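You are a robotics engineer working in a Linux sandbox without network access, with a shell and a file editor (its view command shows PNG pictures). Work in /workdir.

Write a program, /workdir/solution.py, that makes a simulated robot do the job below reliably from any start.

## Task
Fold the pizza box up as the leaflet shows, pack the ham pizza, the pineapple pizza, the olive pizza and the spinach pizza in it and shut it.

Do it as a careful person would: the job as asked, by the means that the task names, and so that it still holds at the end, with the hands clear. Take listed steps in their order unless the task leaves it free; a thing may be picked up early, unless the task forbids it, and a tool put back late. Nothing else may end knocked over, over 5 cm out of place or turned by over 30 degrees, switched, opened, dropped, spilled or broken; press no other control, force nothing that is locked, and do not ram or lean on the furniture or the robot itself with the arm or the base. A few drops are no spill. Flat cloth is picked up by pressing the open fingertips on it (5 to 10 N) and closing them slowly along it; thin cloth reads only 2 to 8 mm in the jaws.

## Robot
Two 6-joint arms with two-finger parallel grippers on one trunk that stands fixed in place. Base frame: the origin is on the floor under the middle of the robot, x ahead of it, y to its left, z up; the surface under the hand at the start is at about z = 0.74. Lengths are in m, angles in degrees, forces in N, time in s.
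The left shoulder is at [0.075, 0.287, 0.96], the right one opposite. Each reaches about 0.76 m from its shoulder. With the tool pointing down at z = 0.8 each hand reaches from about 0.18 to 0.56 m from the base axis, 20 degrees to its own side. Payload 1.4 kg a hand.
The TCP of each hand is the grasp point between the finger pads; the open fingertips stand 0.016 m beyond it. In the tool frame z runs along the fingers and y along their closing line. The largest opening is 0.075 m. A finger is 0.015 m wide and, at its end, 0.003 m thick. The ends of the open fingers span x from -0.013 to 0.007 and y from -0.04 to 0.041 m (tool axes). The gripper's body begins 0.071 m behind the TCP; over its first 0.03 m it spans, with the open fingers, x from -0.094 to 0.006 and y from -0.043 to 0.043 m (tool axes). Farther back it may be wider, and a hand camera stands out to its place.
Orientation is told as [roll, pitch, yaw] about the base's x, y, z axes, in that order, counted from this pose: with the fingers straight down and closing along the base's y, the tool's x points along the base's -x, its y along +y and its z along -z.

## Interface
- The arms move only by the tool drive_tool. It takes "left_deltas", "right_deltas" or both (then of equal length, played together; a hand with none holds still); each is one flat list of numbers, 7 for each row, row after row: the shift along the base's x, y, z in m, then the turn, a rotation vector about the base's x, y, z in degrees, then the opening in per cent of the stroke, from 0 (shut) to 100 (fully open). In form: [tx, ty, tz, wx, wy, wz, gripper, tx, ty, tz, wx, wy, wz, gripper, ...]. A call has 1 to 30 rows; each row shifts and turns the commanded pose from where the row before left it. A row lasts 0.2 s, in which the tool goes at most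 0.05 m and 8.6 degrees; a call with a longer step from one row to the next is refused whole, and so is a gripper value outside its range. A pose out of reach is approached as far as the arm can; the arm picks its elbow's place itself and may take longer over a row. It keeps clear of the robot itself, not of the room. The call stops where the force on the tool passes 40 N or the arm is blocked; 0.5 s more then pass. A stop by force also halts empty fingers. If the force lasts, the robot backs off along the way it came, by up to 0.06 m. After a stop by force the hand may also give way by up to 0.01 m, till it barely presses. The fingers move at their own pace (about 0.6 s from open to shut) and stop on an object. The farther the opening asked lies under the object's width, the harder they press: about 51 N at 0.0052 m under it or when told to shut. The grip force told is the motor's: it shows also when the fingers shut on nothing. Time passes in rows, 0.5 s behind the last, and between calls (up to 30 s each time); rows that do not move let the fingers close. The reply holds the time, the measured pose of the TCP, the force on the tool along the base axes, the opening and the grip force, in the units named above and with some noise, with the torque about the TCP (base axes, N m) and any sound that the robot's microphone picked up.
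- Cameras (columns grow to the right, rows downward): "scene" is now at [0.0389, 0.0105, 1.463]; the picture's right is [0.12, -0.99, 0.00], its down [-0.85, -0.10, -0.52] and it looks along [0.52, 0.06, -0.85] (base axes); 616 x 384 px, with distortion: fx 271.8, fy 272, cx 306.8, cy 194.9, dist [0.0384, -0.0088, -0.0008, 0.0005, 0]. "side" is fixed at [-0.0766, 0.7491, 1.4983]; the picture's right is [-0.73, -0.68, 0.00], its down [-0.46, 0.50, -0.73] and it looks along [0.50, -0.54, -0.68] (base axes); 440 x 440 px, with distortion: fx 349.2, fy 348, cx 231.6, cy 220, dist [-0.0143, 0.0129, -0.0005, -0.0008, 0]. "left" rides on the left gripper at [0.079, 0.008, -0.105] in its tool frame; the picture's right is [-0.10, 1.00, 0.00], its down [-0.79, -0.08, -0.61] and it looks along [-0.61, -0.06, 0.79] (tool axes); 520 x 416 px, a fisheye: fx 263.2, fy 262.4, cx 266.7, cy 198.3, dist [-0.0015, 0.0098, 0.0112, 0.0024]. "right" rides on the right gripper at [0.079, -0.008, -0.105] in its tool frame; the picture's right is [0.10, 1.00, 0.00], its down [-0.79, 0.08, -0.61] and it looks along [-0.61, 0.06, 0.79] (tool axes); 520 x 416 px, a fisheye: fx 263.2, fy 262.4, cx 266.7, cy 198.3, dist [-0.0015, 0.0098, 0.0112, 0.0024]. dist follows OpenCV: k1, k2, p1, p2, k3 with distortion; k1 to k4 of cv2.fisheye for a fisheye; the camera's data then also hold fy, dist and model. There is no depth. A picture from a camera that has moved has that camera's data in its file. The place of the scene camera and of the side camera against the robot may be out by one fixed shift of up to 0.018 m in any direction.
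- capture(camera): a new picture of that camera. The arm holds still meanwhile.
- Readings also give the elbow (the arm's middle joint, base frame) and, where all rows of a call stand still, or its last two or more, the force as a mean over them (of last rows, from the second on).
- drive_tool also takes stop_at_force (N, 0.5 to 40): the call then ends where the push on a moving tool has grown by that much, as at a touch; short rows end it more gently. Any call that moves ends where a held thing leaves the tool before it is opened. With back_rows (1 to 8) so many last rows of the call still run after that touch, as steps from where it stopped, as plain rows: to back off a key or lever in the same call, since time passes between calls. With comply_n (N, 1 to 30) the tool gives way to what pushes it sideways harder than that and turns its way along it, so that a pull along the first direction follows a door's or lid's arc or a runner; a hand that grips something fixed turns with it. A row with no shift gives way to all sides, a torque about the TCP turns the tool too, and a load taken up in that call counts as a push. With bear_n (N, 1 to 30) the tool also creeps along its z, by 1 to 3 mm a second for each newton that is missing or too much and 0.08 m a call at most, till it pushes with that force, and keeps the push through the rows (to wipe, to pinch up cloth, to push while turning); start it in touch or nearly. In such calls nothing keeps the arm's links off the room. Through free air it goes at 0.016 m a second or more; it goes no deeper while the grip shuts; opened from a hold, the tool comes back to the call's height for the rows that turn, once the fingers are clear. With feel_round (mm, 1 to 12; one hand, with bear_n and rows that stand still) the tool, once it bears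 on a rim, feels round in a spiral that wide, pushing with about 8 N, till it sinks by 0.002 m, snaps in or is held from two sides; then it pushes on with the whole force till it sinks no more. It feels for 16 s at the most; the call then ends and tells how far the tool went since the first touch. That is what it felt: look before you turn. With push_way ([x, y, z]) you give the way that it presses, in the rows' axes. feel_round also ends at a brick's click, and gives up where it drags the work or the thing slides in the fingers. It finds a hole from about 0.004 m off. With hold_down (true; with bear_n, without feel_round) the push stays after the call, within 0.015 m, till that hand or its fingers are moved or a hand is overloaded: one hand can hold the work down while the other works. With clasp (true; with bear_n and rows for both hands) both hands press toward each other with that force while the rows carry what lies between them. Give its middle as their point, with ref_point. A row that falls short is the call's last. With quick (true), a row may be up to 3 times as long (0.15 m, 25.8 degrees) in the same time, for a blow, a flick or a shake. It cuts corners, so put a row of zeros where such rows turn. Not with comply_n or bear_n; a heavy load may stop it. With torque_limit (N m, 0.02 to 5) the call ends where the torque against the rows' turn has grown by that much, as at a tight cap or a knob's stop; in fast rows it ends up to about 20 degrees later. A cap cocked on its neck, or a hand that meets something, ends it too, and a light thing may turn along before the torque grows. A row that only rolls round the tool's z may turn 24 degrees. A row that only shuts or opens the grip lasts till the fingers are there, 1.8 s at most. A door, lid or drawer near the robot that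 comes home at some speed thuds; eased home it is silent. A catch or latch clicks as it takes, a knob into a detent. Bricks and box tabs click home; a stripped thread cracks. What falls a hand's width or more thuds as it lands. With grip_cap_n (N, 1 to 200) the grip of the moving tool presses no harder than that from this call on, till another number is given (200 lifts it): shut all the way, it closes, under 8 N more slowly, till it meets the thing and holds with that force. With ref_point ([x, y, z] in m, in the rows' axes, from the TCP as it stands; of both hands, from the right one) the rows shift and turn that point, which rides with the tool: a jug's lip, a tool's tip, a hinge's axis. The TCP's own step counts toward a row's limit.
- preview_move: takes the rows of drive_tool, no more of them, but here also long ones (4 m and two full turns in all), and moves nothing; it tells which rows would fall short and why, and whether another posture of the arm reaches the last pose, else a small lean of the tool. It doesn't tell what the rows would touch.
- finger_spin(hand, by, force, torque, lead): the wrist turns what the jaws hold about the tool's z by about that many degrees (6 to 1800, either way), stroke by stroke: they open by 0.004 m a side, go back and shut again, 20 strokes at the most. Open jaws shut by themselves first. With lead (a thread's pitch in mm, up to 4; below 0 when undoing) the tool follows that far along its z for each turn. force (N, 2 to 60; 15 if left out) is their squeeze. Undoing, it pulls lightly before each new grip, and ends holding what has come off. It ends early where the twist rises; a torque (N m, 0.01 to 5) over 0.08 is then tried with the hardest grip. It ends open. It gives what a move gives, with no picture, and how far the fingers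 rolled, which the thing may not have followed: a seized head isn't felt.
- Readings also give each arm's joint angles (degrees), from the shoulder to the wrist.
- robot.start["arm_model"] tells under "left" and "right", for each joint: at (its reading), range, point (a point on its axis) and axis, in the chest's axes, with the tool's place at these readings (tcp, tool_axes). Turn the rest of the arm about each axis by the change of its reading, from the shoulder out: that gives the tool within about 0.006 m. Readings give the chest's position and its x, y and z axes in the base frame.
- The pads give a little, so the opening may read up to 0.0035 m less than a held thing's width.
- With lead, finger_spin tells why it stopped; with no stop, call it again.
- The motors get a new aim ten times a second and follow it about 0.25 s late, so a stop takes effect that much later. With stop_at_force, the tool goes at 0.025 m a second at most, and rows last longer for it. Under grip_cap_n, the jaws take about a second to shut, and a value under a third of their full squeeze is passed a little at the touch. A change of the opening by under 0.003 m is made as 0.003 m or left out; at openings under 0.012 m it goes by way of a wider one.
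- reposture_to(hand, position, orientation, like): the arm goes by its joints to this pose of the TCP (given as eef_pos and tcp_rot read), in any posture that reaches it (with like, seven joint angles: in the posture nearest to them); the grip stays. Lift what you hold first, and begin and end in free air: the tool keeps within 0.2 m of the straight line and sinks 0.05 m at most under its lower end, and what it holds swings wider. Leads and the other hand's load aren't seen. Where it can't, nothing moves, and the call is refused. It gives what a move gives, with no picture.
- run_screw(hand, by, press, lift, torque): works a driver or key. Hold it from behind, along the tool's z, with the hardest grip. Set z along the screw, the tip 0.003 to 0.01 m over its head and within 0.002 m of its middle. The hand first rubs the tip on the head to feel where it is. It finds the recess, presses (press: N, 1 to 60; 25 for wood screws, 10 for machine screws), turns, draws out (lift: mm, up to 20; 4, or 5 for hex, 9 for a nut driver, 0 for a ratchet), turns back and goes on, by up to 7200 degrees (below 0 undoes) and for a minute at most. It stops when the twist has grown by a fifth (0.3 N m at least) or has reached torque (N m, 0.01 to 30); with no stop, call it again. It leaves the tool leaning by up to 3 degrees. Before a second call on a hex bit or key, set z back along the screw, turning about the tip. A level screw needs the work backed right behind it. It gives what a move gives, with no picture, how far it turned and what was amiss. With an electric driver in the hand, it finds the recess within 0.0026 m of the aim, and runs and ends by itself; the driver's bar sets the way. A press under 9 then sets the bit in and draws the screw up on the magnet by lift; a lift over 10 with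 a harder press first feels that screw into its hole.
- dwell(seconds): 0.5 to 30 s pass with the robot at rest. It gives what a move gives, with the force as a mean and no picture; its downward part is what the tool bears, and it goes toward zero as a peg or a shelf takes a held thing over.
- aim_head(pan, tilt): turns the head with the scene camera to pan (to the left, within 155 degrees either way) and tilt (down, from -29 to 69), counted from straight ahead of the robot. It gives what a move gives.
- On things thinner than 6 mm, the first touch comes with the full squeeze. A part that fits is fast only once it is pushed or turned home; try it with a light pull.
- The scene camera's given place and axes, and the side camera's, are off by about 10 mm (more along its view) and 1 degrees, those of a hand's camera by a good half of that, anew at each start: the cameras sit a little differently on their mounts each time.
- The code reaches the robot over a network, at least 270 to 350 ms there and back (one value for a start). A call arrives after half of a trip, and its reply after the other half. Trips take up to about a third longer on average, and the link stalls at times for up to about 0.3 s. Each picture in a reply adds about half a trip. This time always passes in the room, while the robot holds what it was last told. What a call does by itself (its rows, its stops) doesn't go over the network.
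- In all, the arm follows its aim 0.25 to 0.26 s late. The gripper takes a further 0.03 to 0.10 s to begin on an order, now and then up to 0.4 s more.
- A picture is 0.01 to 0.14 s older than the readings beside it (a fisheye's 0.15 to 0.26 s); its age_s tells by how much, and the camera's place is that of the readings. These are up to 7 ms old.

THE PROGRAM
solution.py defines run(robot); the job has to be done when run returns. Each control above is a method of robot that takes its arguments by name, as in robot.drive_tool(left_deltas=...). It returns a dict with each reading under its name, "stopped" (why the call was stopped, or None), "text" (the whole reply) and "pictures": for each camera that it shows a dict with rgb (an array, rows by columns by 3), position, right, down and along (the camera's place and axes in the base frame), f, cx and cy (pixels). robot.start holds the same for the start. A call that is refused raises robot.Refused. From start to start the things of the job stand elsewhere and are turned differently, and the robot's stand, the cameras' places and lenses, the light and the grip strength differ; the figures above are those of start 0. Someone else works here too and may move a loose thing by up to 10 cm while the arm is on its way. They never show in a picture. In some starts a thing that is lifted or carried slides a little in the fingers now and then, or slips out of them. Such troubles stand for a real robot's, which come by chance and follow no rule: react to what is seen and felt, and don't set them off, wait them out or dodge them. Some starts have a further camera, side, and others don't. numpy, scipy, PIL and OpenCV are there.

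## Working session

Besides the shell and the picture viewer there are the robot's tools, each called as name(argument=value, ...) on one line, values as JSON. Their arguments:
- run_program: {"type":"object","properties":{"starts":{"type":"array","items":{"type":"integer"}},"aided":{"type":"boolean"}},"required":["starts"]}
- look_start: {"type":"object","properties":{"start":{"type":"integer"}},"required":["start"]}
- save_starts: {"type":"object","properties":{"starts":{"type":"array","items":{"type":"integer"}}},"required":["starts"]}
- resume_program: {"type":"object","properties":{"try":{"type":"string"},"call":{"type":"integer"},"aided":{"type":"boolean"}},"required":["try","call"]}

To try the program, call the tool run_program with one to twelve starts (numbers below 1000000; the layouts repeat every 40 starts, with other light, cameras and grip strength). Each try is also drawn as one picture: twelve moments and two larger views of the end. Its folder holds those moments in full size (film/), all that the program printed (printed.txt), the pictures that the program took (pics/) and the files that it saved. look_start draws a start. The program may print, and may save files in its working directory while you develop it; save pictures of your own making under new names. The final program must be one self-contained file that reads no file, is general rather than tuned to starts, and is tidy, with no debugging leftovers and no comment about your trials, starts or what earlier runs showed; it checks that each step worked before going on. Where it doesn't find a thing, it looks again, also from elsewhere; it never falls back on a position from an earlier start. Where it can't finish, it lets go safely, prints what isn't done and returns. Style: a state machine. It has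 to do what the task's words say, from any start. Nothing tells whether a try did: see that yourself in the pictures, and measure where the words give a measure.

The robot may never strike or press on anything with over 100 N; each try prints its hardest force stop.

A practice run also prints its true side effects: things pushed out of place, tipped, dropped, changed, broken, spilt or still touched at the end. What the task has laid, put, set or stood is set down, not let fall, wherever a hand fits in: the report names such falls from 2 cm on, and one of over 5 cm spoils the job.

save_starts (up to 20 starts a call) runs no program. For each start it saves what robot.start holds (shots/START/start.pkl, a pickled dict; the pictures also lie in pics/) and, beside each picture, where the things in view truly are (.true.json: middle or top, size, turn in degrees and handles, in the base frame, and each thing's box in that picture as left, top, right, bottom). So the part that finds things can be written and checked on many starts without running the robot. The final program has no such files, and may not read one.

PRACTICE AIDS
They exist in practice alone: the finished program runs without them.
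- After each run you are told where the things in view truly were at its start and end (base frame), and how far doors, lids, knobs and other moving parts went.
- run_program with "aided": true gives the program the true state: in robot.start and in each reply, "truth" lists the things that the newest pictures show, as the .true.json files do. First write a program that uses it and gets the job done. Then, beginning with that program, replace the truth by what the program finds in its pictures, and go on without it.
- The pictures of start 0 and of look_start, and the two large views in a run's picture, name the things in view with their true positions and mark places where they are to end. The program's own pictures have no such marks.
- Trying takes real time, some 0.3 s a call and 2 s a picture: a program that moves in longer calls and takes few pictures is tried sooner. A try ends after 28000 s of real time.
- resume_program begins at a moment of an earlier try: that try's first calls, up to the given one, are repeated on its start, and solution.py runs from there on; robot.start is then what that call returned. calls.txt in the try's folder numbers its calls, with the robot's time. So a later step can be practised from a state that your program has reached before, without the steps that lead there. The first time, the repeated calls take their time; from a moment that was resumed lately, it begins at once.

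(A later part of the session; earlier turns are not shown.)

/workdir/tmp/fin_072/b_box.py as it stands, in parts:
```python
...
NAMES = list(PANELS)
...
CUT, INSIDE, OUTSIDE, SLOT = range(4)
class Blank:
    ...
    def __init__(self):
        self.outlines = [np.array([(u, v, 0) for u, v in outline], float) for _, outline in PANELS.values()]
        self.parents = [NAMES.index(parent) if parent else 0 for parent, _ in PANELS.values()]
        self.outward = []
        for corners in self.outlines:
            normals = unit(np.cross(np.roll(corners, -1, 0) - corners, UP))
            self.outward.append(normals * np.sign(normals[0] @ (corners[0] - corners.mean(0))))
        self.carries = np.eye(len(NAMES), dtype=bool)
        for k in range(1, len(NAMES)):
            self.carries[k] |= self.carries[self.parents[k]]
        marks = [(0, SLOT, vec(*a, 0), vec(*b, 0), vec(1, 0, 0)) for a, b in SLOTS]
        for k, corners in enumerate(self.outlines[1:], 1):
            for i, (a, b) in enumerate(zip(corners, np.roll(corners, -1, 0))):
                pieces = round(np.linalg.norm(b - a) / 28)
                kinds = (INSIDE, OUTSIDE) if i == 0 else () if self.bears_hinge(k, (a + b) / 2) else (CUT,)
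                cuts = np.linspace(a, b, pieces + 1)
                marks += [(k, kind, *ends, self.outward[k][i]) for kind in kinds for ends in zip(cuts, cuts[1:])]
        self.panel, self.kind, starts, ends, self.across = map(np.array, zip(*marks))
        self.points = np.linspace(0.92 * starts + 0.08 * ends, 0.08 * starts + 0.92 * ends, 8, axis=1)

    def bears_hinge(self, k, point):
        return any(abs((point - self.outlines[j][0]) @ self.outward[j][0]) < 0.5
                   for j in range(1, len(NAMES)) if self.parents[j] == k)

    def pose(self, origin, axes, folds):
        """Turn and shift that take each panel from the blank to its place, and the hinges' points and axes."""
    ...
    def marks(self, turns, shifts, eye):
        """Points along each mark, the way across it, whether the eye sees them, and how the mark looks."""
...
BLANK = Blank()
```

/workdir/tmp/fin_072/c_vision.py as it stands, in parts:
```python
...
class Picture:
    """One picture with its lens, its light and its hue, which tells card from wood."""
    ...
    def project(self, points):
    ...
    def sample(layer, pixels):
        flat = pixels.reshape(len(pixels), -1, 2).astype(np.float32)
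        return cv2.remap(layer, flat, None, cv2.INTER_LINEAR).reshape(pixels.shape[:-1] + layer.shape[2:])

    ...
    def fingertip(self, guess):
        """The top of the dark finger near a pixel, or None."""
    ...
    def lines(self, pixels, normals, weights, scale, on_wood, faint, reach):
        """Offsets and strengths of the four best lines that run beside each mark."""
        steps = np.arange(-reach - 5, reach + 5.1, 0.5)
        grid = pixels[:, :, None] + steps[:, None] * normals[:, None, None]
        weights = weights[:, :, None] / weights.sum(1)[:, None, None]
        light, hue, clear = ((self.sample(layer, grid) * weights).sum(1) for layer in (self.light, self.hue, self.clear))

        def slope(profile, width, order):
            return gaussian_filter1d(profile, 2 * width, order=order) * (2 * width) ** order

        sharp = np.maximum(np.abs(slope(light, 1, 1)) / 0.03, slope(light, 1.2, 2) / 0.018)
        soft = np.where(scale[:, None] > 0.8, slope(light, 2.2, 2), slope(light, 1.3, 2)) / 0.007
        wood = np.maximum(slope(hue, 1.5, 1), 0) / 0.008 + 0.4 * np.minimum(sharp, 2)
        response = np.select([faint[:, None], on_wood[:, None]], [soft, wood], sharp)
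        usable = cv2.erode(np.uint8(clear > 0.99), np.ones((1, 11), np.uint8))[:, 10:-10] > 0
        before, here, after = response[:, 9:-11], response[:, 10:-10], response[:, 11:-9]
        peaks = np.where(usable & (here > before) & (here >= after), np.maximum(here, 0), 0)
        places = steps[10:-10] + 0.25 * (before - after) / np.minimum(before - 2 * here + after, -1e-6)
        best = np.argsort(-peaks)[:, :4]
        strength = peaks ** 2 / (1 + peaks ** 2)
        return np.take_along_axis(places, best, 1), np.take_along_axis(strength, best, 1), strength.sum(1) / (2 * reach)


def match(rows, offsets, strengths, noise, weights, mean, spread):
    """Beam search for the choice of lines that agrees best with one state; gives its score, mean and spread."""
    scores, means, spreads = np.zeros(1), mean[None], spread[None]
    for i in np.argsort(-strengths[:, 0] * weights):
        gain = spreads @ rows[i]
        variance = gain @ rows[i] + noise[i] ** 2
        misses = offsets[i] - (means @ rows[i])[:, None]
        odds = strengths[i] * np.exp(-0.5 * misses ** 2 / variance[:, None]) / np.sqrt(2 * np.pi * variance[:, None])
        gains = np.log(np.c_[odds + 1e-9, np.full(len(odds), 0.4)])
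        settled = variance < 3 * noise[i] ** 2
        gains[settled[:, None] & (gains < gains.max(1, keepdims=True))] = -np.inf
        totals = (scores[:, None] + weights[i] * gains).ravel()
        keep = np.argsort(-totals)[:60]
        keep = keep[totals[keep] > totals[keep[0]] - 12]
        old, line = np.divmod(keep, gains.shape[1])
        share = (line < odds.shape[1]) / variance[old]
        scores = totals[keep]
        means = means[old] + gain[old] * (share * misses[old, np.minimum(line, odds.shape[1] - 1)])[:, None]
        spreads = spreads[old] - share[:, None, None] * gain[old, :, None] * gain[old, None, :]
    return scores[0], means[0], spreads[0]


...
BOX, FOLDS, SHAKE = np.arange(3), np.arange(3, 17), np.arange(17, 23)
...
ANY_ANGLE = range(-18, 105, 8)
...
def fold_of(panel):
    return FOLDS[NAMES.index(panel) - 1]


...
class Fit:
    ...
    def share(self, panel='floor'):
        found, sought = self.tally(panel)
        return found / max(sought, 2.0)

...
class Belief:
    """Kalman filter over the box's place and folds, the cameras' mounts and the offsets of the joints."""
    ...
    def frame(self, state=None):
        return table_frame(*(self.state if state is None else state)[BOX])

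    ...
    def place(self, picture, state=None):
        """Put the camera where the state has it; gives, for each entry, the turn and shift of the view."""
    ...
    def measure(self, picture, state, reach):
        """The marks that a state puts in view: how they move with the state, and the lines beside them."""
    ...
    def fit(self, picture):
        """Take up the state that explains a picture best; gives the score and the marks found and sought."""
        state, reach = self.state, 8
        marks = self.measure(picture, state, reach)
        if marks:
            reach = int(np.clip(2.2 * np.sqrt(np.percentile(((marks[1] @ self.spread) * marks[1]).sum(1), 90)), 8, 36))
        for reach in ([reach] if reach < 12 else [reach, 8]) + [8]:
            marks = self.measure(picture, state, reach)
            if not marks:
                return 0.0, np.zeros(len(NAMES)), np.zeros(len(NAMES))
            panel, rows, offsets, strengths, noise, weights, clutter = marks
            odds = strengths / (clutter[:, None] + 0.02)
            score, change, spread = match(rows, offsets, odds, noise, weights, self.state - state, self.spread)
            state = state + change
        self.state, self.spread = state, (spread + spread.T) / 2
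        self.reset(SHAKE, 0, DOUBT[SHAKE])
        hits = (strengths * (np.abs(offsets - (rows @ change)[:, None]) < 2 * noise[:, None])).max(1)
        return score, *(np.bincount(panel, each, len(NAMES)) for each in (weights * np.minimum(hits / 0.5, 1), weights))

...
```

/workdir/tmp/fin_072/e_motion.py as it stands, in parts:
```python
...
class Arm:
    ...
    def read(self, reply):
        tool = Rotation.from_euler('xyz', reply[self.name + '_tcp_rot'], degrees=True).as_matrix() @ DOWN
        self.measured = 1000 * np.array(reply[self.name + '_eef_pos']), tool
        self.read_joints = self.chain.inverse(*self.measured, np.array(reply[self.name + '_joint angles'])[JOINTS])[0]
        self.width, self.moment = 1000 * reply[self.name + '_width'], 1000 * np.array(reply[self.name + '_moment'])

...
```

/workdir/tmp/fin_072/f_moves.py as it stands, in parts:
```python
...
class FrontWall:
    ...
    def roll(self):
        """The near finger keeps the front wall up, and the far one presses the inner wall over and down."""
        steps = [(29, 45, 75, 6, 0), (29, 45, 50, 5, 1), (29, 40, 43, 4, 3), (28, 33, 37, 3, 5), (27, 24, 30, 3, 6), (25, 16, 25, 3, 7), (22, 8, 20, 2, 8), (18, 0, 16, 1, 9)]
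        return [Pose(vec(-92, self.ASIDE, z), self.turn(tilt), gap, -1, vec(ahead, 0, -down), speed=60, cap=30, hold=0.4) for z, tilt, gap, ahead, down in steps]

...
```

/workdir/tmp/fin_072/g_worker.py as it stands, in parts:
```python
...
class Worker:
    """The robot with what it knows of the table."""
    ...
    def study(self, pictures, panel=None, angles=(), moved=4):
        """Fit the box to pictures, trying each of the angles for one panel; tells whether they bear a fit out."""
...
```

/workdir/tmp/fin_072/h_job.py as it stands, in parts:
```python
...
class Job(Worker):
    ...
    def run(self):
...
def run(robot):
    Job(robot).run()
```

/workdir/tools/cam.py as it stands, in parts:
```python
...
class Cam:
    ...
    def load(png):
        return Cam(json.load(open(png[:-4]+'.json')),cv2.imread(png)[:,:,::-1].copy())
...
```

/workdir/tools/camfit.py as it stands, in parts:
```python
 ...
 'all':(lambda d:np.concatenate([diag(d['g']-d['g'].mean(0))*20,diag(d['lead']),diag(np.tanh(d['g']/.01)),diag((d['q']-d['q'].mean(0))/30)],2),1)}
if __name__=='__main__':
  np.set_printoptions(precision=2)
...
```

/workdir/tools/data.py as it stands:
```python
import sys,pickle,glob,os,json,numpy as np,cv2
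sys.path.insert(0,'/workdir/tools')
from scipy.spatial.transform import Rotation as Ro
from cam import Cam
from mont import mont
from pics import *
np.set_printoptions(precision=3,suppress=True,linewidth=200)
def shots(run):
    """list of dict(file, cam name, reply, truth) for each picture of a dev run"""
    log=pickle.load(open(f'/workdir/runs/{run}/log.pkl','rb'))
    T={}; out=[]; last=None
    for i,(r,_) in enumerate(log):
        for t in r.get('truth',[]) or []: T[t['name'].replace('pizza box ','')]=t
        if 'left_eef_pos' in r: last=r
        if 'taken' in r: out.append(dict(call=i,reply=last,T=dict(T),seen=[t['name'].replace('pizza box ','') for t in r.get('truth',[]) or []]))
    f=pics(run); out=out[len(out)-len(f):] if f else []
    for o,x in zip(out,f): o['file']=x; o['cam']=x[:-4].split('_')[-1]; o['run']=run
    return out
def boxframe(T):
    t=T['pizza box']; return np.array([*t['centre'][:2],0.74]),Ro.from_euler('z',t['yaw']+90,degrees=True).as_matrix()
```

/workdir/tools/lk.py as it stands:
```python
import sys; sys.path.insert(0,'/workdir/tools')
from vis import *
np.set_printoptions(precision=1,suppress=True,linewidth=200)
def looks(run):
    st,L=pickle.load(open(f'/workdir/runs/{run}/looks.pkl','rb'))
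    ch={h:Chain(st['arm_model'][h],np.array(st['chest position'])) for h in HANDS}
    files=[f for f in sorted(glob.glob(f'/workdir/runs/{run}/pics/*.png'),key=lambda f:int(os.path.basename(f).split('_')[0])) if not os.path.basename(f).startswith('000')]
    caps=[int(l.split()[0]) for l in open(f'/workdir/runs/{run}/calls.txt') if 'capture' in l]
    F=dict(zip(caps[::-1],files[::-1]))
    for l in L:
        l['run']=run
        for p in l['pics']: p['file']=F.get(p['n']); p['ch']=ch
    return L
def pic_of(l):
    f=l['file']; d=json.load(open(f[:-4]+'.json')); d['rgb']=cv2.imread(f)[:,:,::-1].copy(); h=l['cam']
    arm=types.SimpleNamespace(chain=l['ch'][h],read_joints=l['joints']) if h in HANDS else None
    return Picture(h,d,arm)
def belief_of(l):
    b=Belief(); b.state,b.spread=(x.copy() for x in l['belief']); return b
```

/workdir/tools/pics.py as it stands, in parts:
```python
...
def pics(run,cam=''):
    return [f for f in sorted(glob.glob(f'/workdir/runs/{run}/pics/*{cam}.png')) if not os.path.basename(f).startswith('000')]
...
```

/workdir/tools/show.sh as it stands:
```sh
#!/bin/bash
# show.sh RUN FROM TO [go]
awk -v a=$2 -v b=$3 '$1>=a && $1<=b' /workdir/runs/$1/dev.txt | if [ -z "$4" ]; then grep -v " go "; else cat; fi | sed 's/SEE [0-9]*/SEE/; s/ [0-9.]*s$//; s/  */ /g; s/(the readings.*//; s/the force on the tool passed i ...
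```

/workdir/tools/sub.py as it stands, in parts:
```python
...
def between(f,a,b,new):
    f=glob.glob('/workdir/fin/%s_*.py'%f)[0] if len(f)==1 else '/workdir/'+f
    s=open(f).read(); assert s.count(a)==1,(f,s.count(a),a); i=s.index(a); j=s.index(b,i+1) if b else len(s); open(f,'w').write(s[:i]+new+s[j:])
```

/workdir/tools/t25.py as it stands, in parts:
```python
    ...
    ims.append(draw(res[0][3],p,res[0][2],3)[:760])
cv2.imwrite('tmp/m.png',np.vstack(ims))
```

```bash
cd /workdir && cat > tools/prof.py <<'E'
# profiles across true marks -> tmp/prof.pkl
from lk import *
steps=np.arange(-24,24.1,.5)
def work(run):
    R={x['n']:x for x in pickle.load(open(f'/workdir/tmp/campose_{run}.pkl','rb'))}; out=[]; k=0
    for l in looks(run):
        for p in l['pics']:
            if p['n'] not in R or l['panel']=='front wall' and l['truth'][fold_of('front wall')]<45: continue
            x=R.pop(p['n']); k+=1
            if k%2: continue
            pic=pic_of(p); b=belief_of(l); keep={}
            def lines(pixels,normals,weights,scale,on_wood,faint,reach):
                grid=pixels[:,:,None]+steps[:,None]*normals[:,None,None]; w=weights[:,:,None]/weights.sum(1)[:,None,None]
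                keep.update({n:(pic.sample(getattr(pic,n),grid)*w).sum(1).astype(np.float32) for n in ('light','hue','clear')},scale=scale,wood=on_wood,faint=faint,raw=pic.sample(pic.light,grid[:,:,40:57]).astype(np.float16),pix=pixels.mean(1))
                return Picture.lines(pic,pixels,normals,weights,scale,on_wood,faint,reach)
            pic.lines=lines
            m=b.measure(pic,x['state'],8)
            o,A=b.frame(x['state']); t,s,_,_=BLANK.pose(o,A,x['state'][FOLDS]); P=BLANK.marks(t,s,pic.eye)[0]
            idx=np.linalg.norm(pic.project(P).mean(1)[None]-keep['pix'][:,None],axis=2); idx=(idx+1e3*(BLANK.panel[None]!=m[0][:,None])).argmin(1)
            keep.update(panel=m[0],noise=m[4],w=m[5],kind=BLANK.kind[idx],pic=np.full(len(idx),k),run=np.full(len(idx),int(run[9:])),angle=x['state'][FOLDS][np.maximum(m[0]-1,0)]); out.append(keep)
    return {n:np.concatenate([o[n] for o in out]) for n in out[0]}
if __name__=='__main__':
    from multiprocessing import Pool
    R=Pool(2).map(work,sys.argv[1:]); D={n:np.concatenate([o[n] for o in R]) for n in R[0]}; pickle.dump(D,open('tmp/prof.pkl','wb')); print(len(D['w']))
E
time python3 tools/prof.py $(ls runs | grep 072_)
cat > tools/t27.py <<'E'
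from vis import *
np.set_printoptions(precision=2,suppress=True,linewidth=200)
D=pickle.load(open('tmp/prof.pkl','rb')); steps=np.arange(-24,24.1,.5)
ok=(D['clear'][:,24:73].min(1)>.99)&(D['w']>.45)
D={k:v[ok] for k,v in D.items()}; light,hue,scale,kind=D['light'],D['hue'],D['scale'],D['kind']
def slope(profile,width,order): return gaussian_filter1d(profile,2*width,order=order)*(2*width)**order
C={'faint':D['faint'],'wood':D['wood'],'cut':(kind==CUT)&~D['wood'],'inside':(kind==INSIDE)&~D['faint'],'outside':kind==OUTSIDE,'slot':kind==SLOT}
def stats(resp,m,bins=(0,.25,.5,1,2,4,8,16,1e9),txt=True):
    r=resp[m]; pk=np.where((r[:,1:-1]>r[:,:-2])&(r[:,1:-1]>=r[:,2:]),r[:,1:-1],0); s=steps[1:-1]
    near=np.abs(s)<=2*D['noise'][m][:,None]; far=(np.abs(s)>2*D['noise'][m][:,None]+2.5)&(np.abs(s)<=12)
    t=(pk*near).max(1); ht=np.histogram(t,bins)[0]/len(t); hf=np.histogram(pk[far&(pk>0)],bins)[0]/(far.sum()/2)
    win=(t>(pk*far).max(1)).mean()
    if txt: print('  n',m.sum(),'win %.2f'%win,'true',ht,'false/100px',(100*hf).round(1))
    return win
if __name__=='__main__':
    sharp=np.maximum(np.abs(slope(light,1,1))/.03,slope(light,1.2,2)/.018)
    soft=np.where(scale[:,None]>.8,slope(light,2.2,2),slope(light,1.3,2))/.007
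    wood=np.maximum(slope(hue,1.5,1),0)/.008+.4*np.minimum(sharp,2)
    for n,m in C.items(): print(n,end=''); stats({'faint':soft,'wood':wood}.get(n,sharp),m)
    import matplotlib; matplotlib.use('Agg'); import matplotlib.pyplot as plt
    f,ax=plt.subplots(2,6,figsize=(20,8)); rng=np.random.default_rng(0)
    for k,(n,m) in enumerate(C.items()):
        i=rng.choice(np.nonzero(m)[0],120); i=i[np.argsort(scale[i])]
        L=light[i,24:73]; ax[0,k].imshow(L-np.median(L,1)[:,None],aspect='auto',vmin=-.08 if n=='faint' else -.5,vmax=.08 if n=='faint' else .5,cmap='gray',extent=(-12,12,0,120)); ax[0,k].set_title(n)
        H=hue[i,24:73]; ax[1,k].imshow(H-np.median(H,1)[:,None],aspect='auto',vmin=-.08,vmax=.08,cmap='gray',extent=(-12,12,0,120))
    plt.tight_layout(); plt.savefig('tmp/m.png',dpi=80)
E
python3 tools/t27.py
```

```text
54308
faint  n 16485 win 0.83 true [0.05 0.   0.   0.06 0.49 0.38 0.01 0.  ] false/100px [1.  0.7 0.8 0.5 0.6 0.3 0.2 0.2]
wood  n 8697 win 0.94 true [0.04 0.   0.01 0.28 0.61 0.05 0.   0.  ] false/100px [10.5  3.4  1.7  0.5  0.1  0.1  0.   0. ]
cut  n 10835 win 0.86 true [0.03 0.   0.02 0.07 0.25 0.45 0.17 0.01] false/100px [4.8 3.7 4.3 3.1 1.7 0.9 0.2 0. ]
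inside  n 5467 win 0.86 true [0.02 0.   0.02 0.11 0.37 0.41 0.07 0.  ] false/100px [1.  1.2 3.1 2.8 1.9 0.9 0.2 0. ]
outside  n 1386 win 0.49 true [0.05 0.01 0.03 0.17 0.42 0.26 0.06 0.  ] false/100px [0.9 1.6 5.1 4.  3.  2.9 1.2 0. ]
slot  n 592 win 0.98 true [0.   0.   0.   0.01 0.16 0.67 0.15 0.01] false/100px [ 4.2  4.7 10.8  3.7  1.1  0.4  0.1  0. ]
real	0m14.675s
user	0m25.727s
sys	0m0.966s
Traceback (most recent call last):
  File "/workdir/tools/t27.py", line 20, in <module>
    import matplotlib; matplotlib.use('Agg'); import matplotlib.pyplot as plt
    ^^^^^^^^^^^^^^^^^
ModuleNotFoundError: No module named 'matplotlib'
```

View /workdir/tmp/m.png

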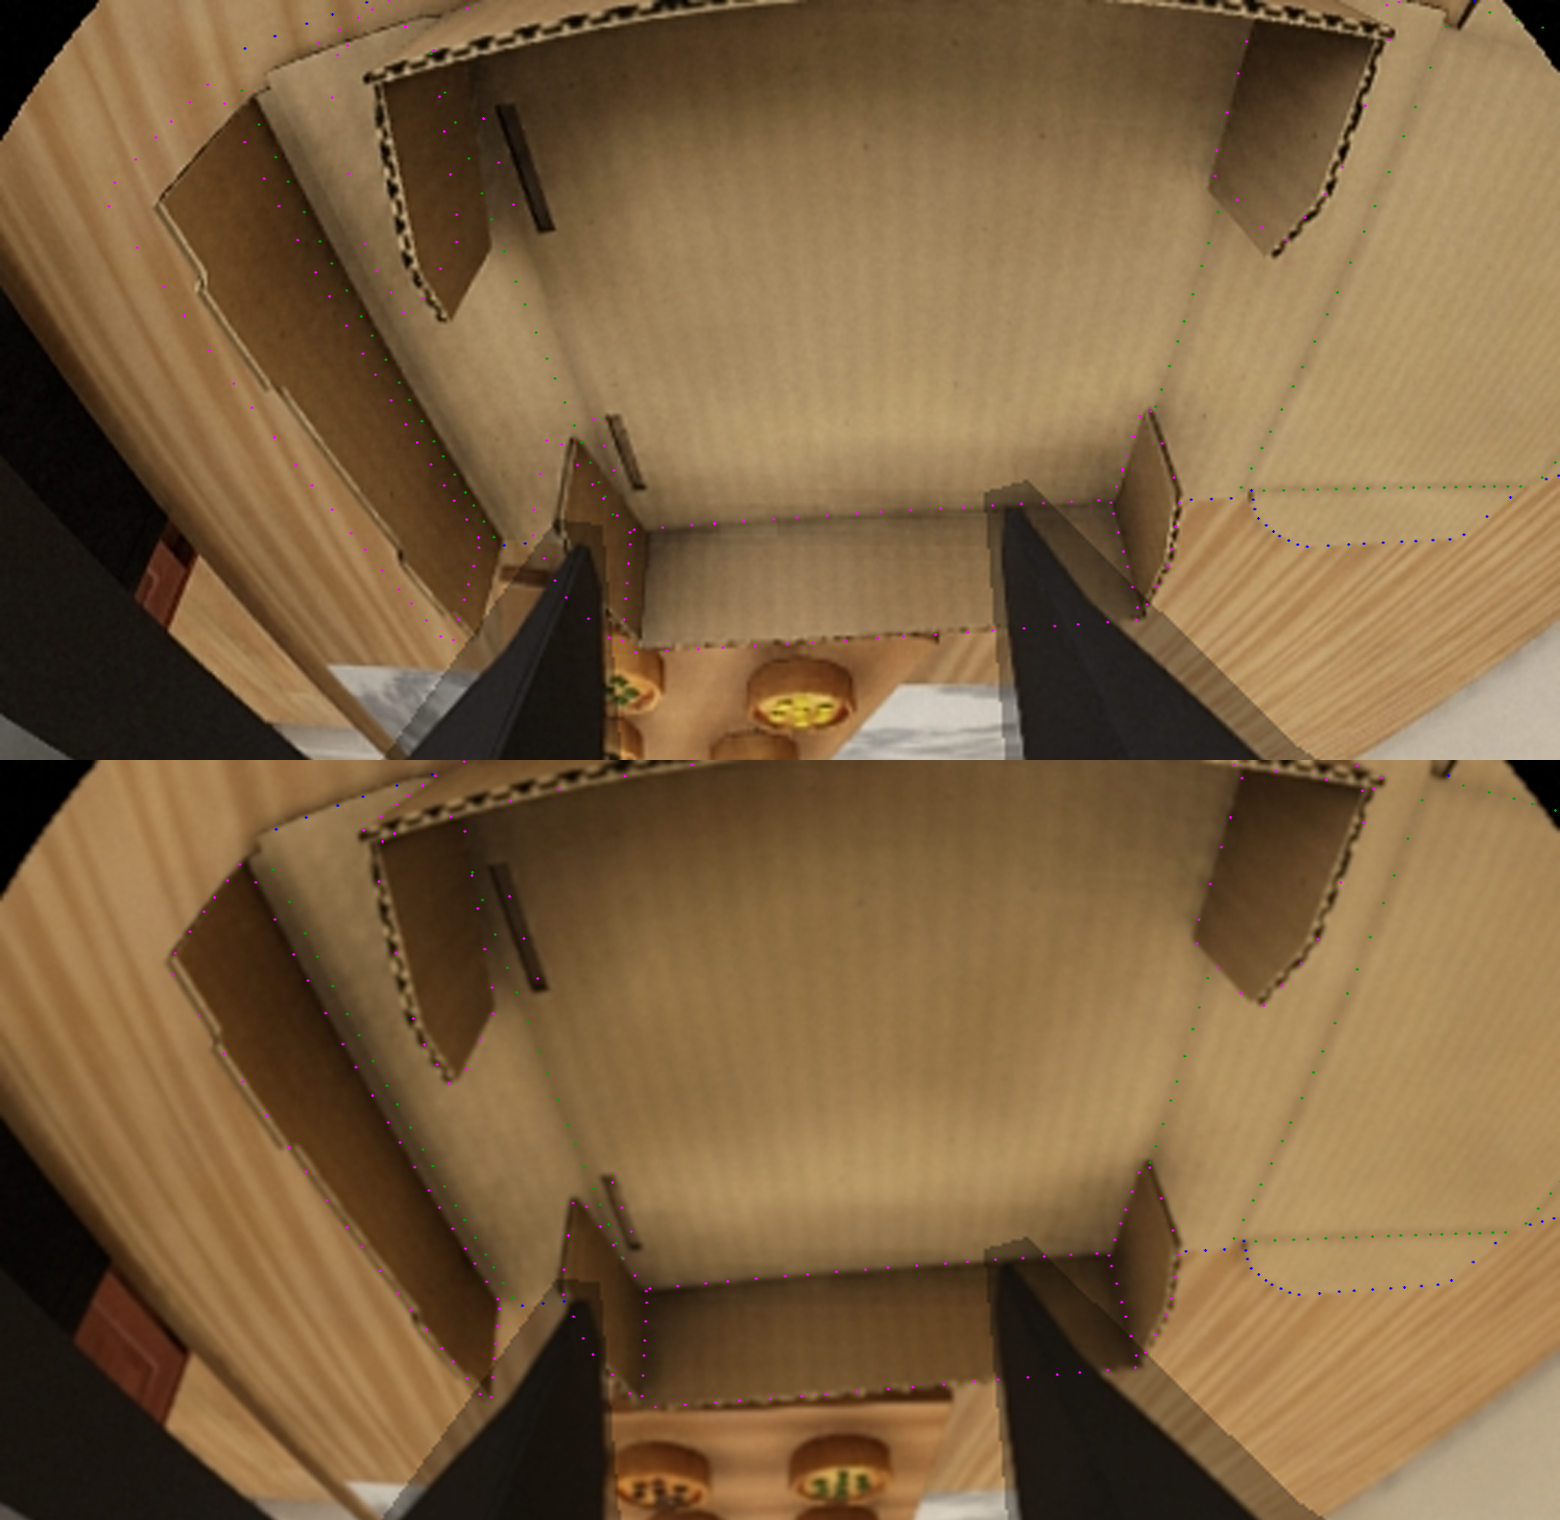

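```bash
cd /workdir && cp -r fin tmp/fin_073 && cat > tools/bench.py <<'E'
# replay logged looks through Worker.study; args: run prefix, count
from lk import *
import time,re
def pick(pref,count):
    out=[]
    for run in sorted(r for r in os.listdir('/workdir/runs') if r.startswith(pref)):
        log={int(m[1]):m[0] for m in re.finditer(r'SEE (\d+) .*',open(f'/workdir/runs/{run}/dev.txt').read())}
        L=[l for l in looks(run) if all(p['file'] for p in l['pics'])]
        for l in L:
            e=l['belief'][0][:17]-l['truth']; k=fold_of(l['panel']) if l['panel'] else None
            if k: e[k]=0
            if np.abs(e[3:]).max()>14 or l['moved']==0: continue
            m=re.search(r'a=(-?\d+)',log.get(l['n'],''))
            l['hard']=bool(k and (not m or abs(int(m[1])-l['truth'][k])>4)); l['old']=log.get(l['n'],''); out.append(l)
    rng=np.random.default_rng(1); rng.shuffle(out)
    return [l for l in out if l['hard']][:count//2]+[l for l in out if not l['hard']][:count//2]
def work(l):
    w=Worker.__new__(Worker); w.belief=belief_of(l); pics=[pic_of(p) for p in l['pics']]; t=time.process_time(); tr=l['truth']
    angles=l['angles']
    if l['panel'] and angles and min(abs(a-tr[fold_of(l['panel'])]) for a in angles)>12: angles=list(ANY_ANGLE)
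    f=w.study(pics,l['panel'],angles,l['moved']); t=time.process_time()-t
    e=w.belief.state[:17]-tr
    return dict(run=l['run'],n=l['n'],cam=pics[0].name,panel=l['panel'],ok=bool(f),e=e,t=t,hard=l['hard'],sh=(f.share(),f.share(l['panel'] or 'floor')) if f else (0,0),true=tr[fold_of(l['panel'])] if l['panel'] else 0)
if __name__=='__main__':
    from multiprocessing import Pool
    L=pick(sys.argv[1],int(sys.argv[2])); R=Pool(2).map(work,L,1); pickle.dump(R,open('tmp/bench.pkl','wb'))
    for hard in (True,False):
        r=[x for x in R if x['hard']==hard]; g=[x for x in r if x['ok']]; a=np.array([abs(x['e'][fold_of(x['panel'])]) for x in g if x['panel']])
        print('hard' if hard else 'easy',len(r),'rejected',len(r)-len(g),'angle med %.1f >4: %d >8: %d'%(np.median(a),(a>4).sum(),(a>8).sum()),'box>9:',sum(np.hypot(*x['e'][:2])>9 for x in g),'share',np.percentile([x['sh'] for x in g],[3,20,50],axis=0).round(2).T.tolist(),'t %.1f'%np.mean([x['t'] for x in r]))
    if len(sys.argv)>3:
        for x in R:
            d=x['e'][fold_of(x['panel'])] if x['panel'] else 0
            if not x['ok'] or abs(d)>6: print(x['run'][9:],x['n'],x['cam'],x['panel'],'%d'%x['true'],'REJ' if not x['ok'] else '%+d'%d,x['e'][:3],np.round(x['sh'],2).tolist())
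E
time python3 tools/bench.py 072 120
python3 - <<'E'
import sys; sys.path.insert(0,'tools'); from sub import *
between('c',"        sharp = np.maximum(np.abs(slope","        usable =","""        sharp = np.maximum(np.abs(slope(light, 1, 1)) / 0.07, slope(light, 1.2, 2) / 0.04)
        soft = np.where(scale[:, None] > 0.8, slope(light, 2.2, 2), slope(light, 1.3, 2)) / 0.011
        wood = np.maximum(slope(hue, 1.5, 1), 0) / 0.01 + 0.6 * np.minimum(sharp, 1)
        response = np.select([faint[:, None], on_wood[:, None]], [soft, wood], sharp)
""")
between('c',"        best = np.argsort(-peaks)","\n\ndef match","""        strength = peaks ** 3 / (1 + peaks ** 3) / (1 + faint[:, None] * (peaks / 5.5) ** 6)
        best = np.argsort(-strength)[:, :4]
        return np.take_along_axis(places, best, 1), np.take_along_axis(strength, best, 1), strength.sum(1) / (2 * reach)
""")
sub('c',"odds = strengths / (clutter[:, None] + 0.02)","odds = strengths / (0.3 * clutter[:, None] + 0.04)")
sub('c',"np.minimum(hits / 0.5, 1)","np.minimum(hits / 0.3, 1)")
E
sed -n '/def lines/,/^def match/p' fin/c_vision.py; time python3 tools/bench.py 072 120 v
```

```text
hard 60 rejected 1 angle med 5.5 >4: 48 >8: 14 box>9: 24 share [[0.83, 0.87, 0.9], [0.71, 0.83, 0.92]] t 2.3
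easy 60 rejected 5 angle med 1.7 >4: 1 >8: 0 box>9: 22 share [[0.84, 0.9, 0.93], [0.85, 0.92, 0.95]] t 1.7
    def lines(self, pixels, normals, weights, scale, on_wood, faint, reach):
        """Offsets and strengths of the four best lines that run beside each mark."""
        steps = np.arange(-reach - 5, reach + 5.1, 0.5)
        grid = pixels[:, :, None] + steps[:, None] * normals[:, None, None]
        weights = weights[:, :, None] / weights.sum(1)[:, None, None]
        light, hue, clear = ((self.sample(layer, grid) * weights).sum(1) for layer in (self.light, self.hue, self.clear))

        def slope(profile, width, order):
            return gaussian_filter1d(profile, 2 * width, order=order) * (2 * width) ** order

        sharp = np.maximum(np.abs(slope(light, 1, 1)) / 0.07, slope(light, 1.2, 2) / 0.04)
        soft = np.where(scale[:, None] > 0.8, slope(light, 2.2, 2), slope(light, 1.3, 2)) / 0.011
        wood = np.maximum(slope(hue, 1.5, 1), 0) / 0.01 + 0.6 * np.minimum(sharp, 1)
        response = np.select([faint[:, None], on_wood[:, None]], [soft, wood], sharp)
        usable = cv2.erode(np.uint8(clear > 0.99), np.ones((1, 11), np.uint8))[:, 10:-10] > 0
        before, here, after = response[:, 9:-11], response[:, 10:-10], response[:, 11:-9]
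        peaks = np.where(usable & (here > before) & (here >= after), np.maximum(here, 0), 0)
        places = steps[10:-10] + 0.25 * (before - after) / np.minimum(before - 2 * here + after, -1e-6)
        strength = peaks ** 3 / (1 + peaks ** 3) / (1 + faint[:, None] * (peaks / 5.5) ** 6)
        best = np.argsort(-strength)[:, :4]
        return np.take_along_axis(places, best, 1), np.take_along_axis(strength, best, 1), strength.sum(1) / (2 * reach)


def match(rows, offsets, strengths, noise, weights, mean, spread):
hard 60 rejected 5 angle med 3.9 >4: 27 >8: 3 box>9: 22 share [[0.8, 0.86, 0.89], [0.7, 0.78, 0.93]] t 2.9
easy 60 rejected 5 angle med 1.7 >4: 4 >8: 0 box>9: 23 share [[0.82, 0.87, 0.91], [0.79, 0.87, 0.93]] t 2.0
5 663 left right wing 0 +6 [4.6 1.1 1.5] [0.99, 0.96]
7 820 left right wing 32 -7 [ 6.7  3.6 -0.1] [0.9, 0.92]
33 494 left inner wall 21 -9 [10.6 -9.1 -2. ] [0.89, 0.9]
13 534 left left wing 77 +6 [-10.2   3.7   1.6] [0.91, 1.0]
33 469 left inner wall 12 -7 [12.9 -8.1 -1.4] [0.89, 0.97]
2 535 left front wall 26 +25 [ 0.5 21.1  3.4] [0.82, 0.73]
30 1020 left right wing 32 -6 [-5.9  4.8 -0.3] [0.99, 1.0]
37 556 left front wall 25 +7 [-0.4 -2.5 -0.5] [0.82, 0.71]
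37 549 left front wall 25 -10 [ 2.  -2.5 -0.7] [0.81, 0.71]
13 341 left inner wall 81 +6 [-12.4  15.1   2. ] [0.88, 0.78]
9 613 left front wall 22 REJ [-11.4   7.4   1.1] [0, 0]
5 504 left front wall 14 REJ [1.2 7.1 0.9] [0, 0]
7 515 left front wall 0 REJ [ 4.2  1.5 -0.2] [0, 0]
2 542 left front wall 26 REJ [-1.7 21.1  3.7] [0, 0]
33 567 left front wall 28 REJ [ 9.7 -6.6 -1.2] [0, 0]
18 889 scene None 0 REJ [354.7 146.3  10. ] [0, 0]
13 691 left None 0 REJ [484.5 248.  -17. ] [0, 0]
18 916 scene None 0 REJ [355.5 145.5   4. ] [0, 0]
7 907 left None 0 REJ [549. 294.   7.] [0, 0]
18 893 left None 0 REJ [354.7 146.3  10. ] [0, 0]
18 751 left right wing 31 -6 [ 8.9 -3.5 -1.2] [0.94, 0.88]
real	2m4.046s
user	3m59.911s
sys	0m4.797s

real	2m33.286s
user	4m53.556s
sys	0m5.477s
```

```bash
cd /workdir && python3 - <<'E'
import sys; sys.path.insert(0,'tools'); from sub import *
sub('b',"kinds = (INSIDE, OUTSIDE) if i == 0 else () if self.bears_hinge(k, (a + b) / 2) else (CUT,)","kinds = creases if i == 0 else () if self.bears_hinge(k, (a + b) / 2) else (CUT,)")
sub('b',"            for i, (a, b) in enumerate(zip(corners, np.roll(corners, -1, 0))):\n","            creases = (OUTSIDE,) if NAMES[k] == 'wall top' else (INSIDE, OUTSIDE)\n            for i, (a, b) in enumerate(zip(corners, np.roll(corners, -1, 0))):\n")
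E
(python3 tools/bench.py 072 120 v > tmp/bench.txt 2>&1 &) ; grep -n "CHECKPOINT PACK" runs/072_start30/dev.txt | head; tail -5 runs/072_start30/printed.txt | cut -c1-250; n=$(grep "CHECKPOINT PACK" runs/072_start30/dev.txt | head -1 | cut -d' ' -f1); tools/show.sh 072_start30 $n 9999 | head -70
```

```text
957:1176 CHECKPOINT PACK
973:1197 CHECKPOINT PACK
989:1218 CHECKPOINT PACK
1005:1239 CHECKPOINT PACK
PACK 2699s [348 107 10] rs=74 iw=39 lw=91 rw=96 flap=32
Setback in shutting the lid: the left hand falls short
  at call 1277 ls=86 rs=74 lfe=-5 lbe=94 rbe=90 wt=2 iw=39 lw=91 rw=96 flap=32
Setback in shutting the lid: the lid is not where it should be
  at call 1289 ls=86 rs=74 lfe=-5 lbe=94 rbe=90 wt=2 iw=39 lw=91 rw=96 flap=32
1176 CHECKPOINT PACK
1176 ARRANGE Slot 0 room 88
1181 do R[27 -197 45] e[-2 -3 -1] F[0 1 -4] w75/0 | 
1184 do R[32 -191 25] e[-4 -3 9] F[3 2 -11] w75/0 | 
1185 do R[39 -192 24] e[2 -4 8] F[4 3 -9] w42/4 | 
1186 do R[41 -188 87] e[4 0 1] F[0 0 3] w35/15 | 
1189 SEE right sh 0.88 err [ 0.9 13.1 0.7] 
1191 do R[38 46 52] e[-1 -3 -2] F[-1 1 -2] w32/7 | 
1192 do R[44 55 23] e[6 6 16] F[-1 1 -7] w32/7 | 
1193 do R[42 62 114] e[6 11 5] F[0 -1 2] w62/0 | 338 110 9 
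1196 SEE right sh 0.94 err [ 0.5 13.4 0.8] rw-3
1197 CHECKPOINT PACK
1197 ARRANGE Slot 0 room 27
1202 do R[-65 -203 43] e[-2 -3 -3] F[-1 1 -3] w75/0 | 
1205 do R[-60 -197 22] e[-4 -1 6] F[4 1 -12] w75/0 | 
1206 do R[-54 -200 22] e[2 -4 6] F[4 2 -12] w45/13 | 
1207 do R[-53 -194 90] e[2 2 4] F[1 1 4] w39/6 | 
1210 SEE right sh 0.84 err [ 1.8 12.8 0.9] 
1212 do R[-33 45 50] e[-4 -3 -4] F[2 1 -1] w39/6 | 
1213 do R[-27 50 20] e[2 2 13] F[0 -1 -8] w39/6 | 
1214 do R[-29 58 113] e[3 9 4] F[0 -1 2] w62/0 | 341 110 9 
1217 SEE right sh 0.89 err [ 0.9 12.4 1. ] 
1218 CHECKPOINT PACK
1218 ARRANGE Slot 0 room 50
1223 do R[27 -281 44] e[-4 1 -2] F[-1 -1 -3] w75/0 | 
1226 do R[38 -282 22] e[-1 -3 6] F[3 -1 -9] w75/0 | 
1227 do R[47 -284 22] e[7 -4 6] F[0 0 -7] w32/1 | 
1228 do R[49 -283 89] e[9 -3 3] F[1 0 5] w33/6 | 
1231 SEE right sh 0.83 err [ 1.9 11.9 1.1] fw-4 lw+4
1233 do R[36 -25 51] e[-5 -1 -3] F[-1 -1 -2] w34/4 | 
1234 do R[43 -21 18] e[3 3 11] F[1 -1 -6] w34/3 | 
1235 do R[45 -13 113] e[8 9 4] F[0 1 3] w62/0 | 345 108 9 
1238 SEE right sh 0.93 err [-0.3 13.9 1.5] 
1239 CHECKPOINT PACK
1239 ARRANGE Slot 0 room 44
1244 do R[-69 -288 43] e[-6 0 -3] F[0 -1 -3] w74/0 | 
1247 do R[-58 -288 21] e[0 -2 5] F[2 -1 -12] w74/0 | 
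1248 do R[-52 -291 20] e[6 -5 4] F[2 1 -10] w45/3 | 
1249 do R[-51 -290 92] e[7 -4 6] F[1 0 5] w41/5 | 
1252 SEE right sh 0.79 err [ 2.4 13.2 1.3] 
1254 do R[-29 -28 50] e[-2 -4 -4] F[-1 0 -2] w41/5 | 
1255 do R[-26 -20 18] e[1 4 11] F[1 0 -8] w41/6 | 
1256 do R[-26 -10 114] e[4 12 5] F[1 1 3] w62/0 | 348 107 10 
1259 SEE right sh 0.89 err [ 1.6 12.9 0.4] 
1259 == PACK 2699s [348 107 10] rs=74 iw=39 lw=91 rw=96 flap=32
1261 CHECKPOINT SHUT
1261 CARRY [320. 80. 20.] [35. 94. 28.]
1264 SEE left sh 0.92 err [-4. 5.7 -0.3] 
1266 do L[27 100 20] e[-5 0 -8] F[-1 1 -2] w40/0 | 
1267 do L[40 98 32] e[8 -2 4] F[-2 0 3] w16/0 | 
1268 do L[41 98 32] e[7 1 4] F[-6 1 0] w2/29 | 321 78 19 ls=90
1269 do L[44 92 97] e[11 -4 4] F[0 -1 3] w26/0 | ls=86
1272 SEE left sh 0.94 err [-4.7 3.4 -0.5] 
1272 ARRANGE Lid 0 room 15
1275 SEE left back wall sh 0.91 0.88 a=-1 err [-2.6 2.9 -0.1] rw+6
1277 !! s the arm can: row 1 (row 1: the arm can't take that pose from this posture; short by 0.022 m and 0.0 degrees)
1277 SETBACK
1278 do L[276 17 106] e[-1 0 -5] F[-6 4 -1] w75/0 | 
1283 SEE scene sh 0.95 err [-4.2 2.9 -0.2] lw+3 rw+6 flap-5
1289 SEE left lid FAIL err [-4.2 2.9 -0.2] bw+88 lw+3 rw+6 flap-5
1289 SEE left lid FAIL err [-4.2 2.9 -0.2] bw+42 lw+3 rw+6 flap-5
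1289 SETBACK
1290 do L[-113 68 221] e[6 -5 -3] F[-1 -1 2] w75/0 | 
1292 CHECKPOINT SHUT
```

```bash
cd /workdir && for s in 9 33 37 26; do echo "== $s"; n=$(grep "CHECKPOINT PACK" runs/072_start$s/dev.txt | head -1 | cut -d' ' -f1); tools/show.sh 072_start$s $n 9999 | grep -E " do R|SETB|!!" | head -24 | sed -E 's/^[0-9]+ do R\[[^]]*\] //; s/ \|.*//' | paste - - - - - - - | cut -c1-220; done; grep -h "offset right" runs/072_start*/dev.txt | cut -c1-120; python3 - <<'E'
import json
print([ {k:t[k] for k in t if k in('name','size','centre','top')} for t in json.load(open('/workdir/shots/30/pics/000_scene.true.json')) if 'pizza' in t['name'] and 'box' not in t['name']][:2])
E
cat tmp/bench.txt
```

```text
== 9
e[-3 -3 -2] F[-1 0 -2] w75/0	e[2 1 3] F[0 0 -3] w75/0	e[2 2 2] F[2 1 -4] w45/3	e[8 3 2] F[0 1 4] w41/6	e[-2 -1 -2] F[-1 0 -2] w41/5	e[2 2 9] F[1 0 -4] w41/6	e[9 7 2] F[1 0 3] w62/0
e[-1 0 -1] F[0 0 -3] w75/0	e[1 -2 3] F[-1 2 -3] w75/0	e[2 -2 3] F[0 1 -4] w45/3	e[4 -2 0] F[0 1 3] w42/5	e[-3 -2 -2] F[1 0 -1] w42/6	e[1 4 10] F[2 0 -7] w42/6	e[8 9 2] F[0 0 3] w62/0
e[-5 1 -1] F[1 -1 -3] w75/0	e[2 -1 0] F[-1 -1 -3] w75/0	e[2 -1 0] F[0 0 -4] w43/8	e[10 -1 2] F[0 0 4] w43/5	e[-4 -2 -3] F[-1 -1 -2] w43/5	e[2 3 6] F[1 1 -5] w43/5	e[8 5 4] F[0 0 3] w62/0
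e[-2 1 -1] F[-1 0 -3] w75/0	e[-1 3 2] F[0 -1 -4] w75/0	e[-1 2 0] F[3 -1 -4] w41/6				
== 33
e[-4 -4 -5] F[-1 1 -3] w75/0	e[2 1 3] F[-1 0 -3] w75/0	e[2 1 2] F[-2 1 -4] w41/6	e[6 5 6] F[-1 0 4] w41/7	e[-4 -2 -2] F[-3 -5 -2] w41/6	e[-5 -8 2] F[-1 -4 -7] w41/7	e[2 1 -17] F[2 3 2] w62/0
e[-4 -1 -3] F[0 0 -2] w75/0	e[1 0 1] F[-1 0 -3] w75/0	e[1 1 -1] F[-1 -1 -5] w42/5	e[4 1 0] F[1 1 3] w42/5	e[-5 -2 -4] F[0 -1 -2] w42/5	e[1 3 4] F[0 -1 -2] w42/5	e[6 7 1] F[0 0 3] w62/0
e[-5 -2 -5] F[0 -1 -3] w75/0	e[1 0 1] F[0 0 -4] w75/0	e[2 0 1] F[0 -1 -4] w44/3	e[8 3 7] F[0 0 4] w44/3	e[-4 -2 -4] F[-2 -1 -3] w44/3	e[0 1 3] F[-1 -1 -3] w44/3	e[8 6 2] F[1 1 3] w62/0
e[-6 0 -5] F[0 -1 -3] w75/0	e[2 -2 1] F[-2 0 -4] w75/0	e[1 -2 0] F[1 3 -4] w43/5				
== 37
e[-4 -2 -3] F[-1 2 -3] w75/0	e[3 0 3] F[-1 1 -4] w75/0	e[3 -1 1] F[0 1 -4] w45/8	e[10 3 6] F[1 1 4] w44/3	e[-5 -1 -4] F[0 0 -1] w44/3	e[2 1 5] F[0 -2 -2] w44/3	e[8 7 2] F[1 -1 3] w62/0
e[-3 -3 -2] F[-1 1 -2] w75/0	e[3 0 4] F[-2 1 -3] w75/0	e[2 0 0] F[2 1 -3] w42/6	e[4 2 1] F[1 1 4] w42/5	e[-3 0 -1] F[1 0 -2] w42/5	e[-2 -2 4] F[-1 0 -5] w42/6	e[3 5 0] F[0 -1 4] w62/0
e[-5 0 -2] F[0 -2 -2] w75/0	e[2 -1 2] F[0 -1 -4] w75/0	e[2 -1 1] F[2 1 -3] w43/5	e[9 0 6] F[0 0 4] w43/4	e[-4 -2 -3] F[0 -1 -2] w43/4	e[1 2 4] F[1 0 -2] w43/4	e[7 6 3] F[0 0 4] w62/0
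e[-3 -1 1] F[0 -1 -2] w75/0	e[2 1 1] F[0 0 -3] w75/0	e[2 1 0] F[1 0 -6] w41/6				
== 26
e[-8 -8 -4] F[-1 0 -2] w75/0	e[-6 -7 -2] F[-1 0 -2] w75/0	e[2 3 21] F[1 -1 -12] w75/0	e[15 -4 20] F[0 1 -8] w0/8	e[7 -1 4] F[1 1 3] w0/8	807 SETBACK	e[1 -1 3] F[1 0 2] w0/8
e[-7 -7 -3] F[-1 0 -3] w75/0	e[-7 -8 -5] F[-1 0 -3] w75/0	e[-1 0 21] F[4 2 -10] w74/0	e[14 -6 20] F[3 2 -8] w0/17	e[9 -1 6] F[1 1 3] w0/17	827 SETBACK	e[3 -1 5] F[1 -1 1] w0/17
847 !! stopped in row 10 (left hand): the arm was blocked (hand on something outside); the comman	847 SETBACK	859 SETBACK				
204 offset right [ 0.5 -0.1  0.9 -2.   0.8  0.1] [-0.2  1.3 12.4 -0.1 -0.3  0.4]
147 offset right [ 3.8 -2.  -0.1  3.6  1.8 -2.8] [-17.4   0.4  33.4  -0.8  -0.3   3. ]
237 offset right [-1.7  0.1  0.7  1.4  0.1  0.7] [-4.7 -2.4 -3.7 -0.2  0.2  0.5]
199 offset right [ 2.5 -3.8  3.6 -2.4  0.3  1.9] [-11.8   2.6  15.5  -0.4  -0.8   1.9]
310 offset right [-0.5  0.4  0.5  0.8  2.2  0.7] [-3.6  8.1 -2.3 -0.2  0.1  0. ]
192 offset right [ 0.5 -2.3 -0.4 -1.9  3.9 -4.6] [-17.9  -0.5  13.8  -1.6   0.3   8.2]
336 offset right [ 2.3  0.8 -3.1  4.1  1.8 -1.4] [-10.6  -4.1  14.   -0.8  -0.4   5. ]
219 offset right [-0.5  1.5 -0.2 -0.4  0.6 -6.9] [ -0.6   3.7 -12.6  -1.1   0.8   4.8]
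234 offset right [-2.3  0.4  0.5  2.  -2.  -2.3] [ 3.7 -2.6 -0.3 -0.3 -0.3 -0.4]
197 offset right [ 1.1 -0.4  0.9 -3.3  0.5  0.5] [-0.9 -7.   2.   0.  -0.1  0.3]
246 offset right [ 0.6 -2.3  1.6  3.1  0.7 -2.6] [-16.1  -1.8  15.2  -0.6   0.1   5.8]
234 offset right [-0.2 -0.1  2.1 -0.3  0.1 -1.1] [-5.3  1.2  5.2 -0.  -0.3  0.3]Traceback (most recent call last):
  File "<stdin>", line 2, in <module>
TypeError: string indices must be integers, not 'str'
```

```bash
cd /workdir && for r in runs/072_start*; do echo -n "${r:14} "; grep -h "offset left" $r/dev.txt | head -1 | cut -d' ' -f4-; done; cat > tools/t28.py <<'E'
from lk import *
rows=[]
for run in sys.argv[2:]:
    h=sys.argv[1]; L=[l for l in looks(run) if l['moved']==0 and l['pics'][0]['cam']==h][:4]; b=Belief(); row=[]; txt=''
    for l in L:
        p=pic_of(l['pics'][0]); b.place(p); g=p.project(p.tips); im=p.rgb[:,:,::-1].copy(); cs=[]
        for x in g:
            t=p.fingertip(x); c=np.int32(x)-32; crop=cv2.resize(im[c[1]:c[1]+64,c[0]:c[0]+64],None,fx=3,fy=3,interpolation=cv2.INTER_CUBIC)
            if t is not None: cv2.circle(crop,np.int32((t-c+.5)*3),3,(0,255,0),-1)
            txt+=' '+(str((t-x).round(0)) if t is not None else 'None'); cs.append(crop)
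        row+=cs
    print(run[9:],txt); rows.append(np.hstack(row+[np.zeros((192,192,3),np.uint8)]*(8-len(row))))
cv2.imwrite('tmp/m.png',np.vstack(rows))
E
python3 tools/t28.py right 072_start{0,13,2,26,30,33,7}; cat tmp/bench.txt
```

```text
0 [-0.  -0.3  0.4 -0.5  1.1  0.7] [-2.2  0.8  4.4  0.4 -0.9  0.2]
13 [-0.2 -0.   0.7  2.9  1.3  2.8] [-2.3 -6.5 -0.1 -0.3  0.  -0.6]
18 [-0.  -0.4  0.3 -2.2 -0.1  0. ] [-1.5 -0.6  0.8 -0.1 -0.7  0.6]
2 [-0.5 -0.3  1.2  3.2 -0.6 -0.6] [ 1.6 -0.8 -0.7 -0.5  0.5  0.1]
21 [-0.3 -0.5  0.6 -0.5 -0.7 -0.1] [-4.  -1.8 -7.  -0.3  0.3  0.4]
26 [-0.1 -0.1  0.2  1.8  1.5  0.4] [  9.9   1.8 -12.3   0.    0.1  -0.4]
30 [ 0.1  0.  -0.1  0.9  1.9 -3.2] [-1.6 -1.   8.2 -0.4 -0.2  0.5]
33 [ 0.7 -1.   0.7 -3.7  1.3  1. ] [ 2.2  2.9 -2.8 -0.1  0.1 -0. ]
37 [-0.  -0.1  0.1 -0.6  0.9  0.6] [ 1.   1.8  4.5 -0.2 -0.5  0.1]
5 [-0.2 -0.7  1.1 -0.4 -2.4  0.5] [ 1.2 -1.1  3.2 -0.4 -0.3 -0.2]
7 [ 0.7 -1.   0.9 -2.   0.5 -1.4] [ 0.2 -4.1 -6.7  0.2  0.2 -0.2]
9 [ 0.1 -0.4  1.   1.6  0.9  1.1] [ 3.9 -0.1 -0.2 -0.4  0.2  0.1]
0  [-7. 10.] [29. -9.] None [ 4. 10.] [-5.  9.] [6. 9.] [-7. 10.] [4. 9.]
13  [-13.   7.] [26. -0.] [-13.   8.] None [-13.   7.] [-9.  7.] [-14.   8.] [ 29. -16.]
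2  [-10.  -5.] [-5. -5.] [-11.  -5.] [ 28. -24.] [-29.  -7.] [-7. -6.] [-9. -4.] [ 30. -12.]
26  [ 6. -2.] [ 30. -22.] [ 5. -2.] [ 28. -27.] [ 7. -1.] None None [ 29. -27.]
30  [9. 3.] [ 28. -12.] None None [8. 3.] [6. 2.] [9. 1.] [ 29. -24.]
33  None None [ 2. -2.] [-5. -0.] [ 4. -1.] [ 29. -20.] [18. -9.] [-10. -20.]
7  [ 6. -2.] [14. -4.] [ 7. -3.] None [-31. -32.] [ 30. -31.] [ 6. -2.] [ 30. -18.]
```

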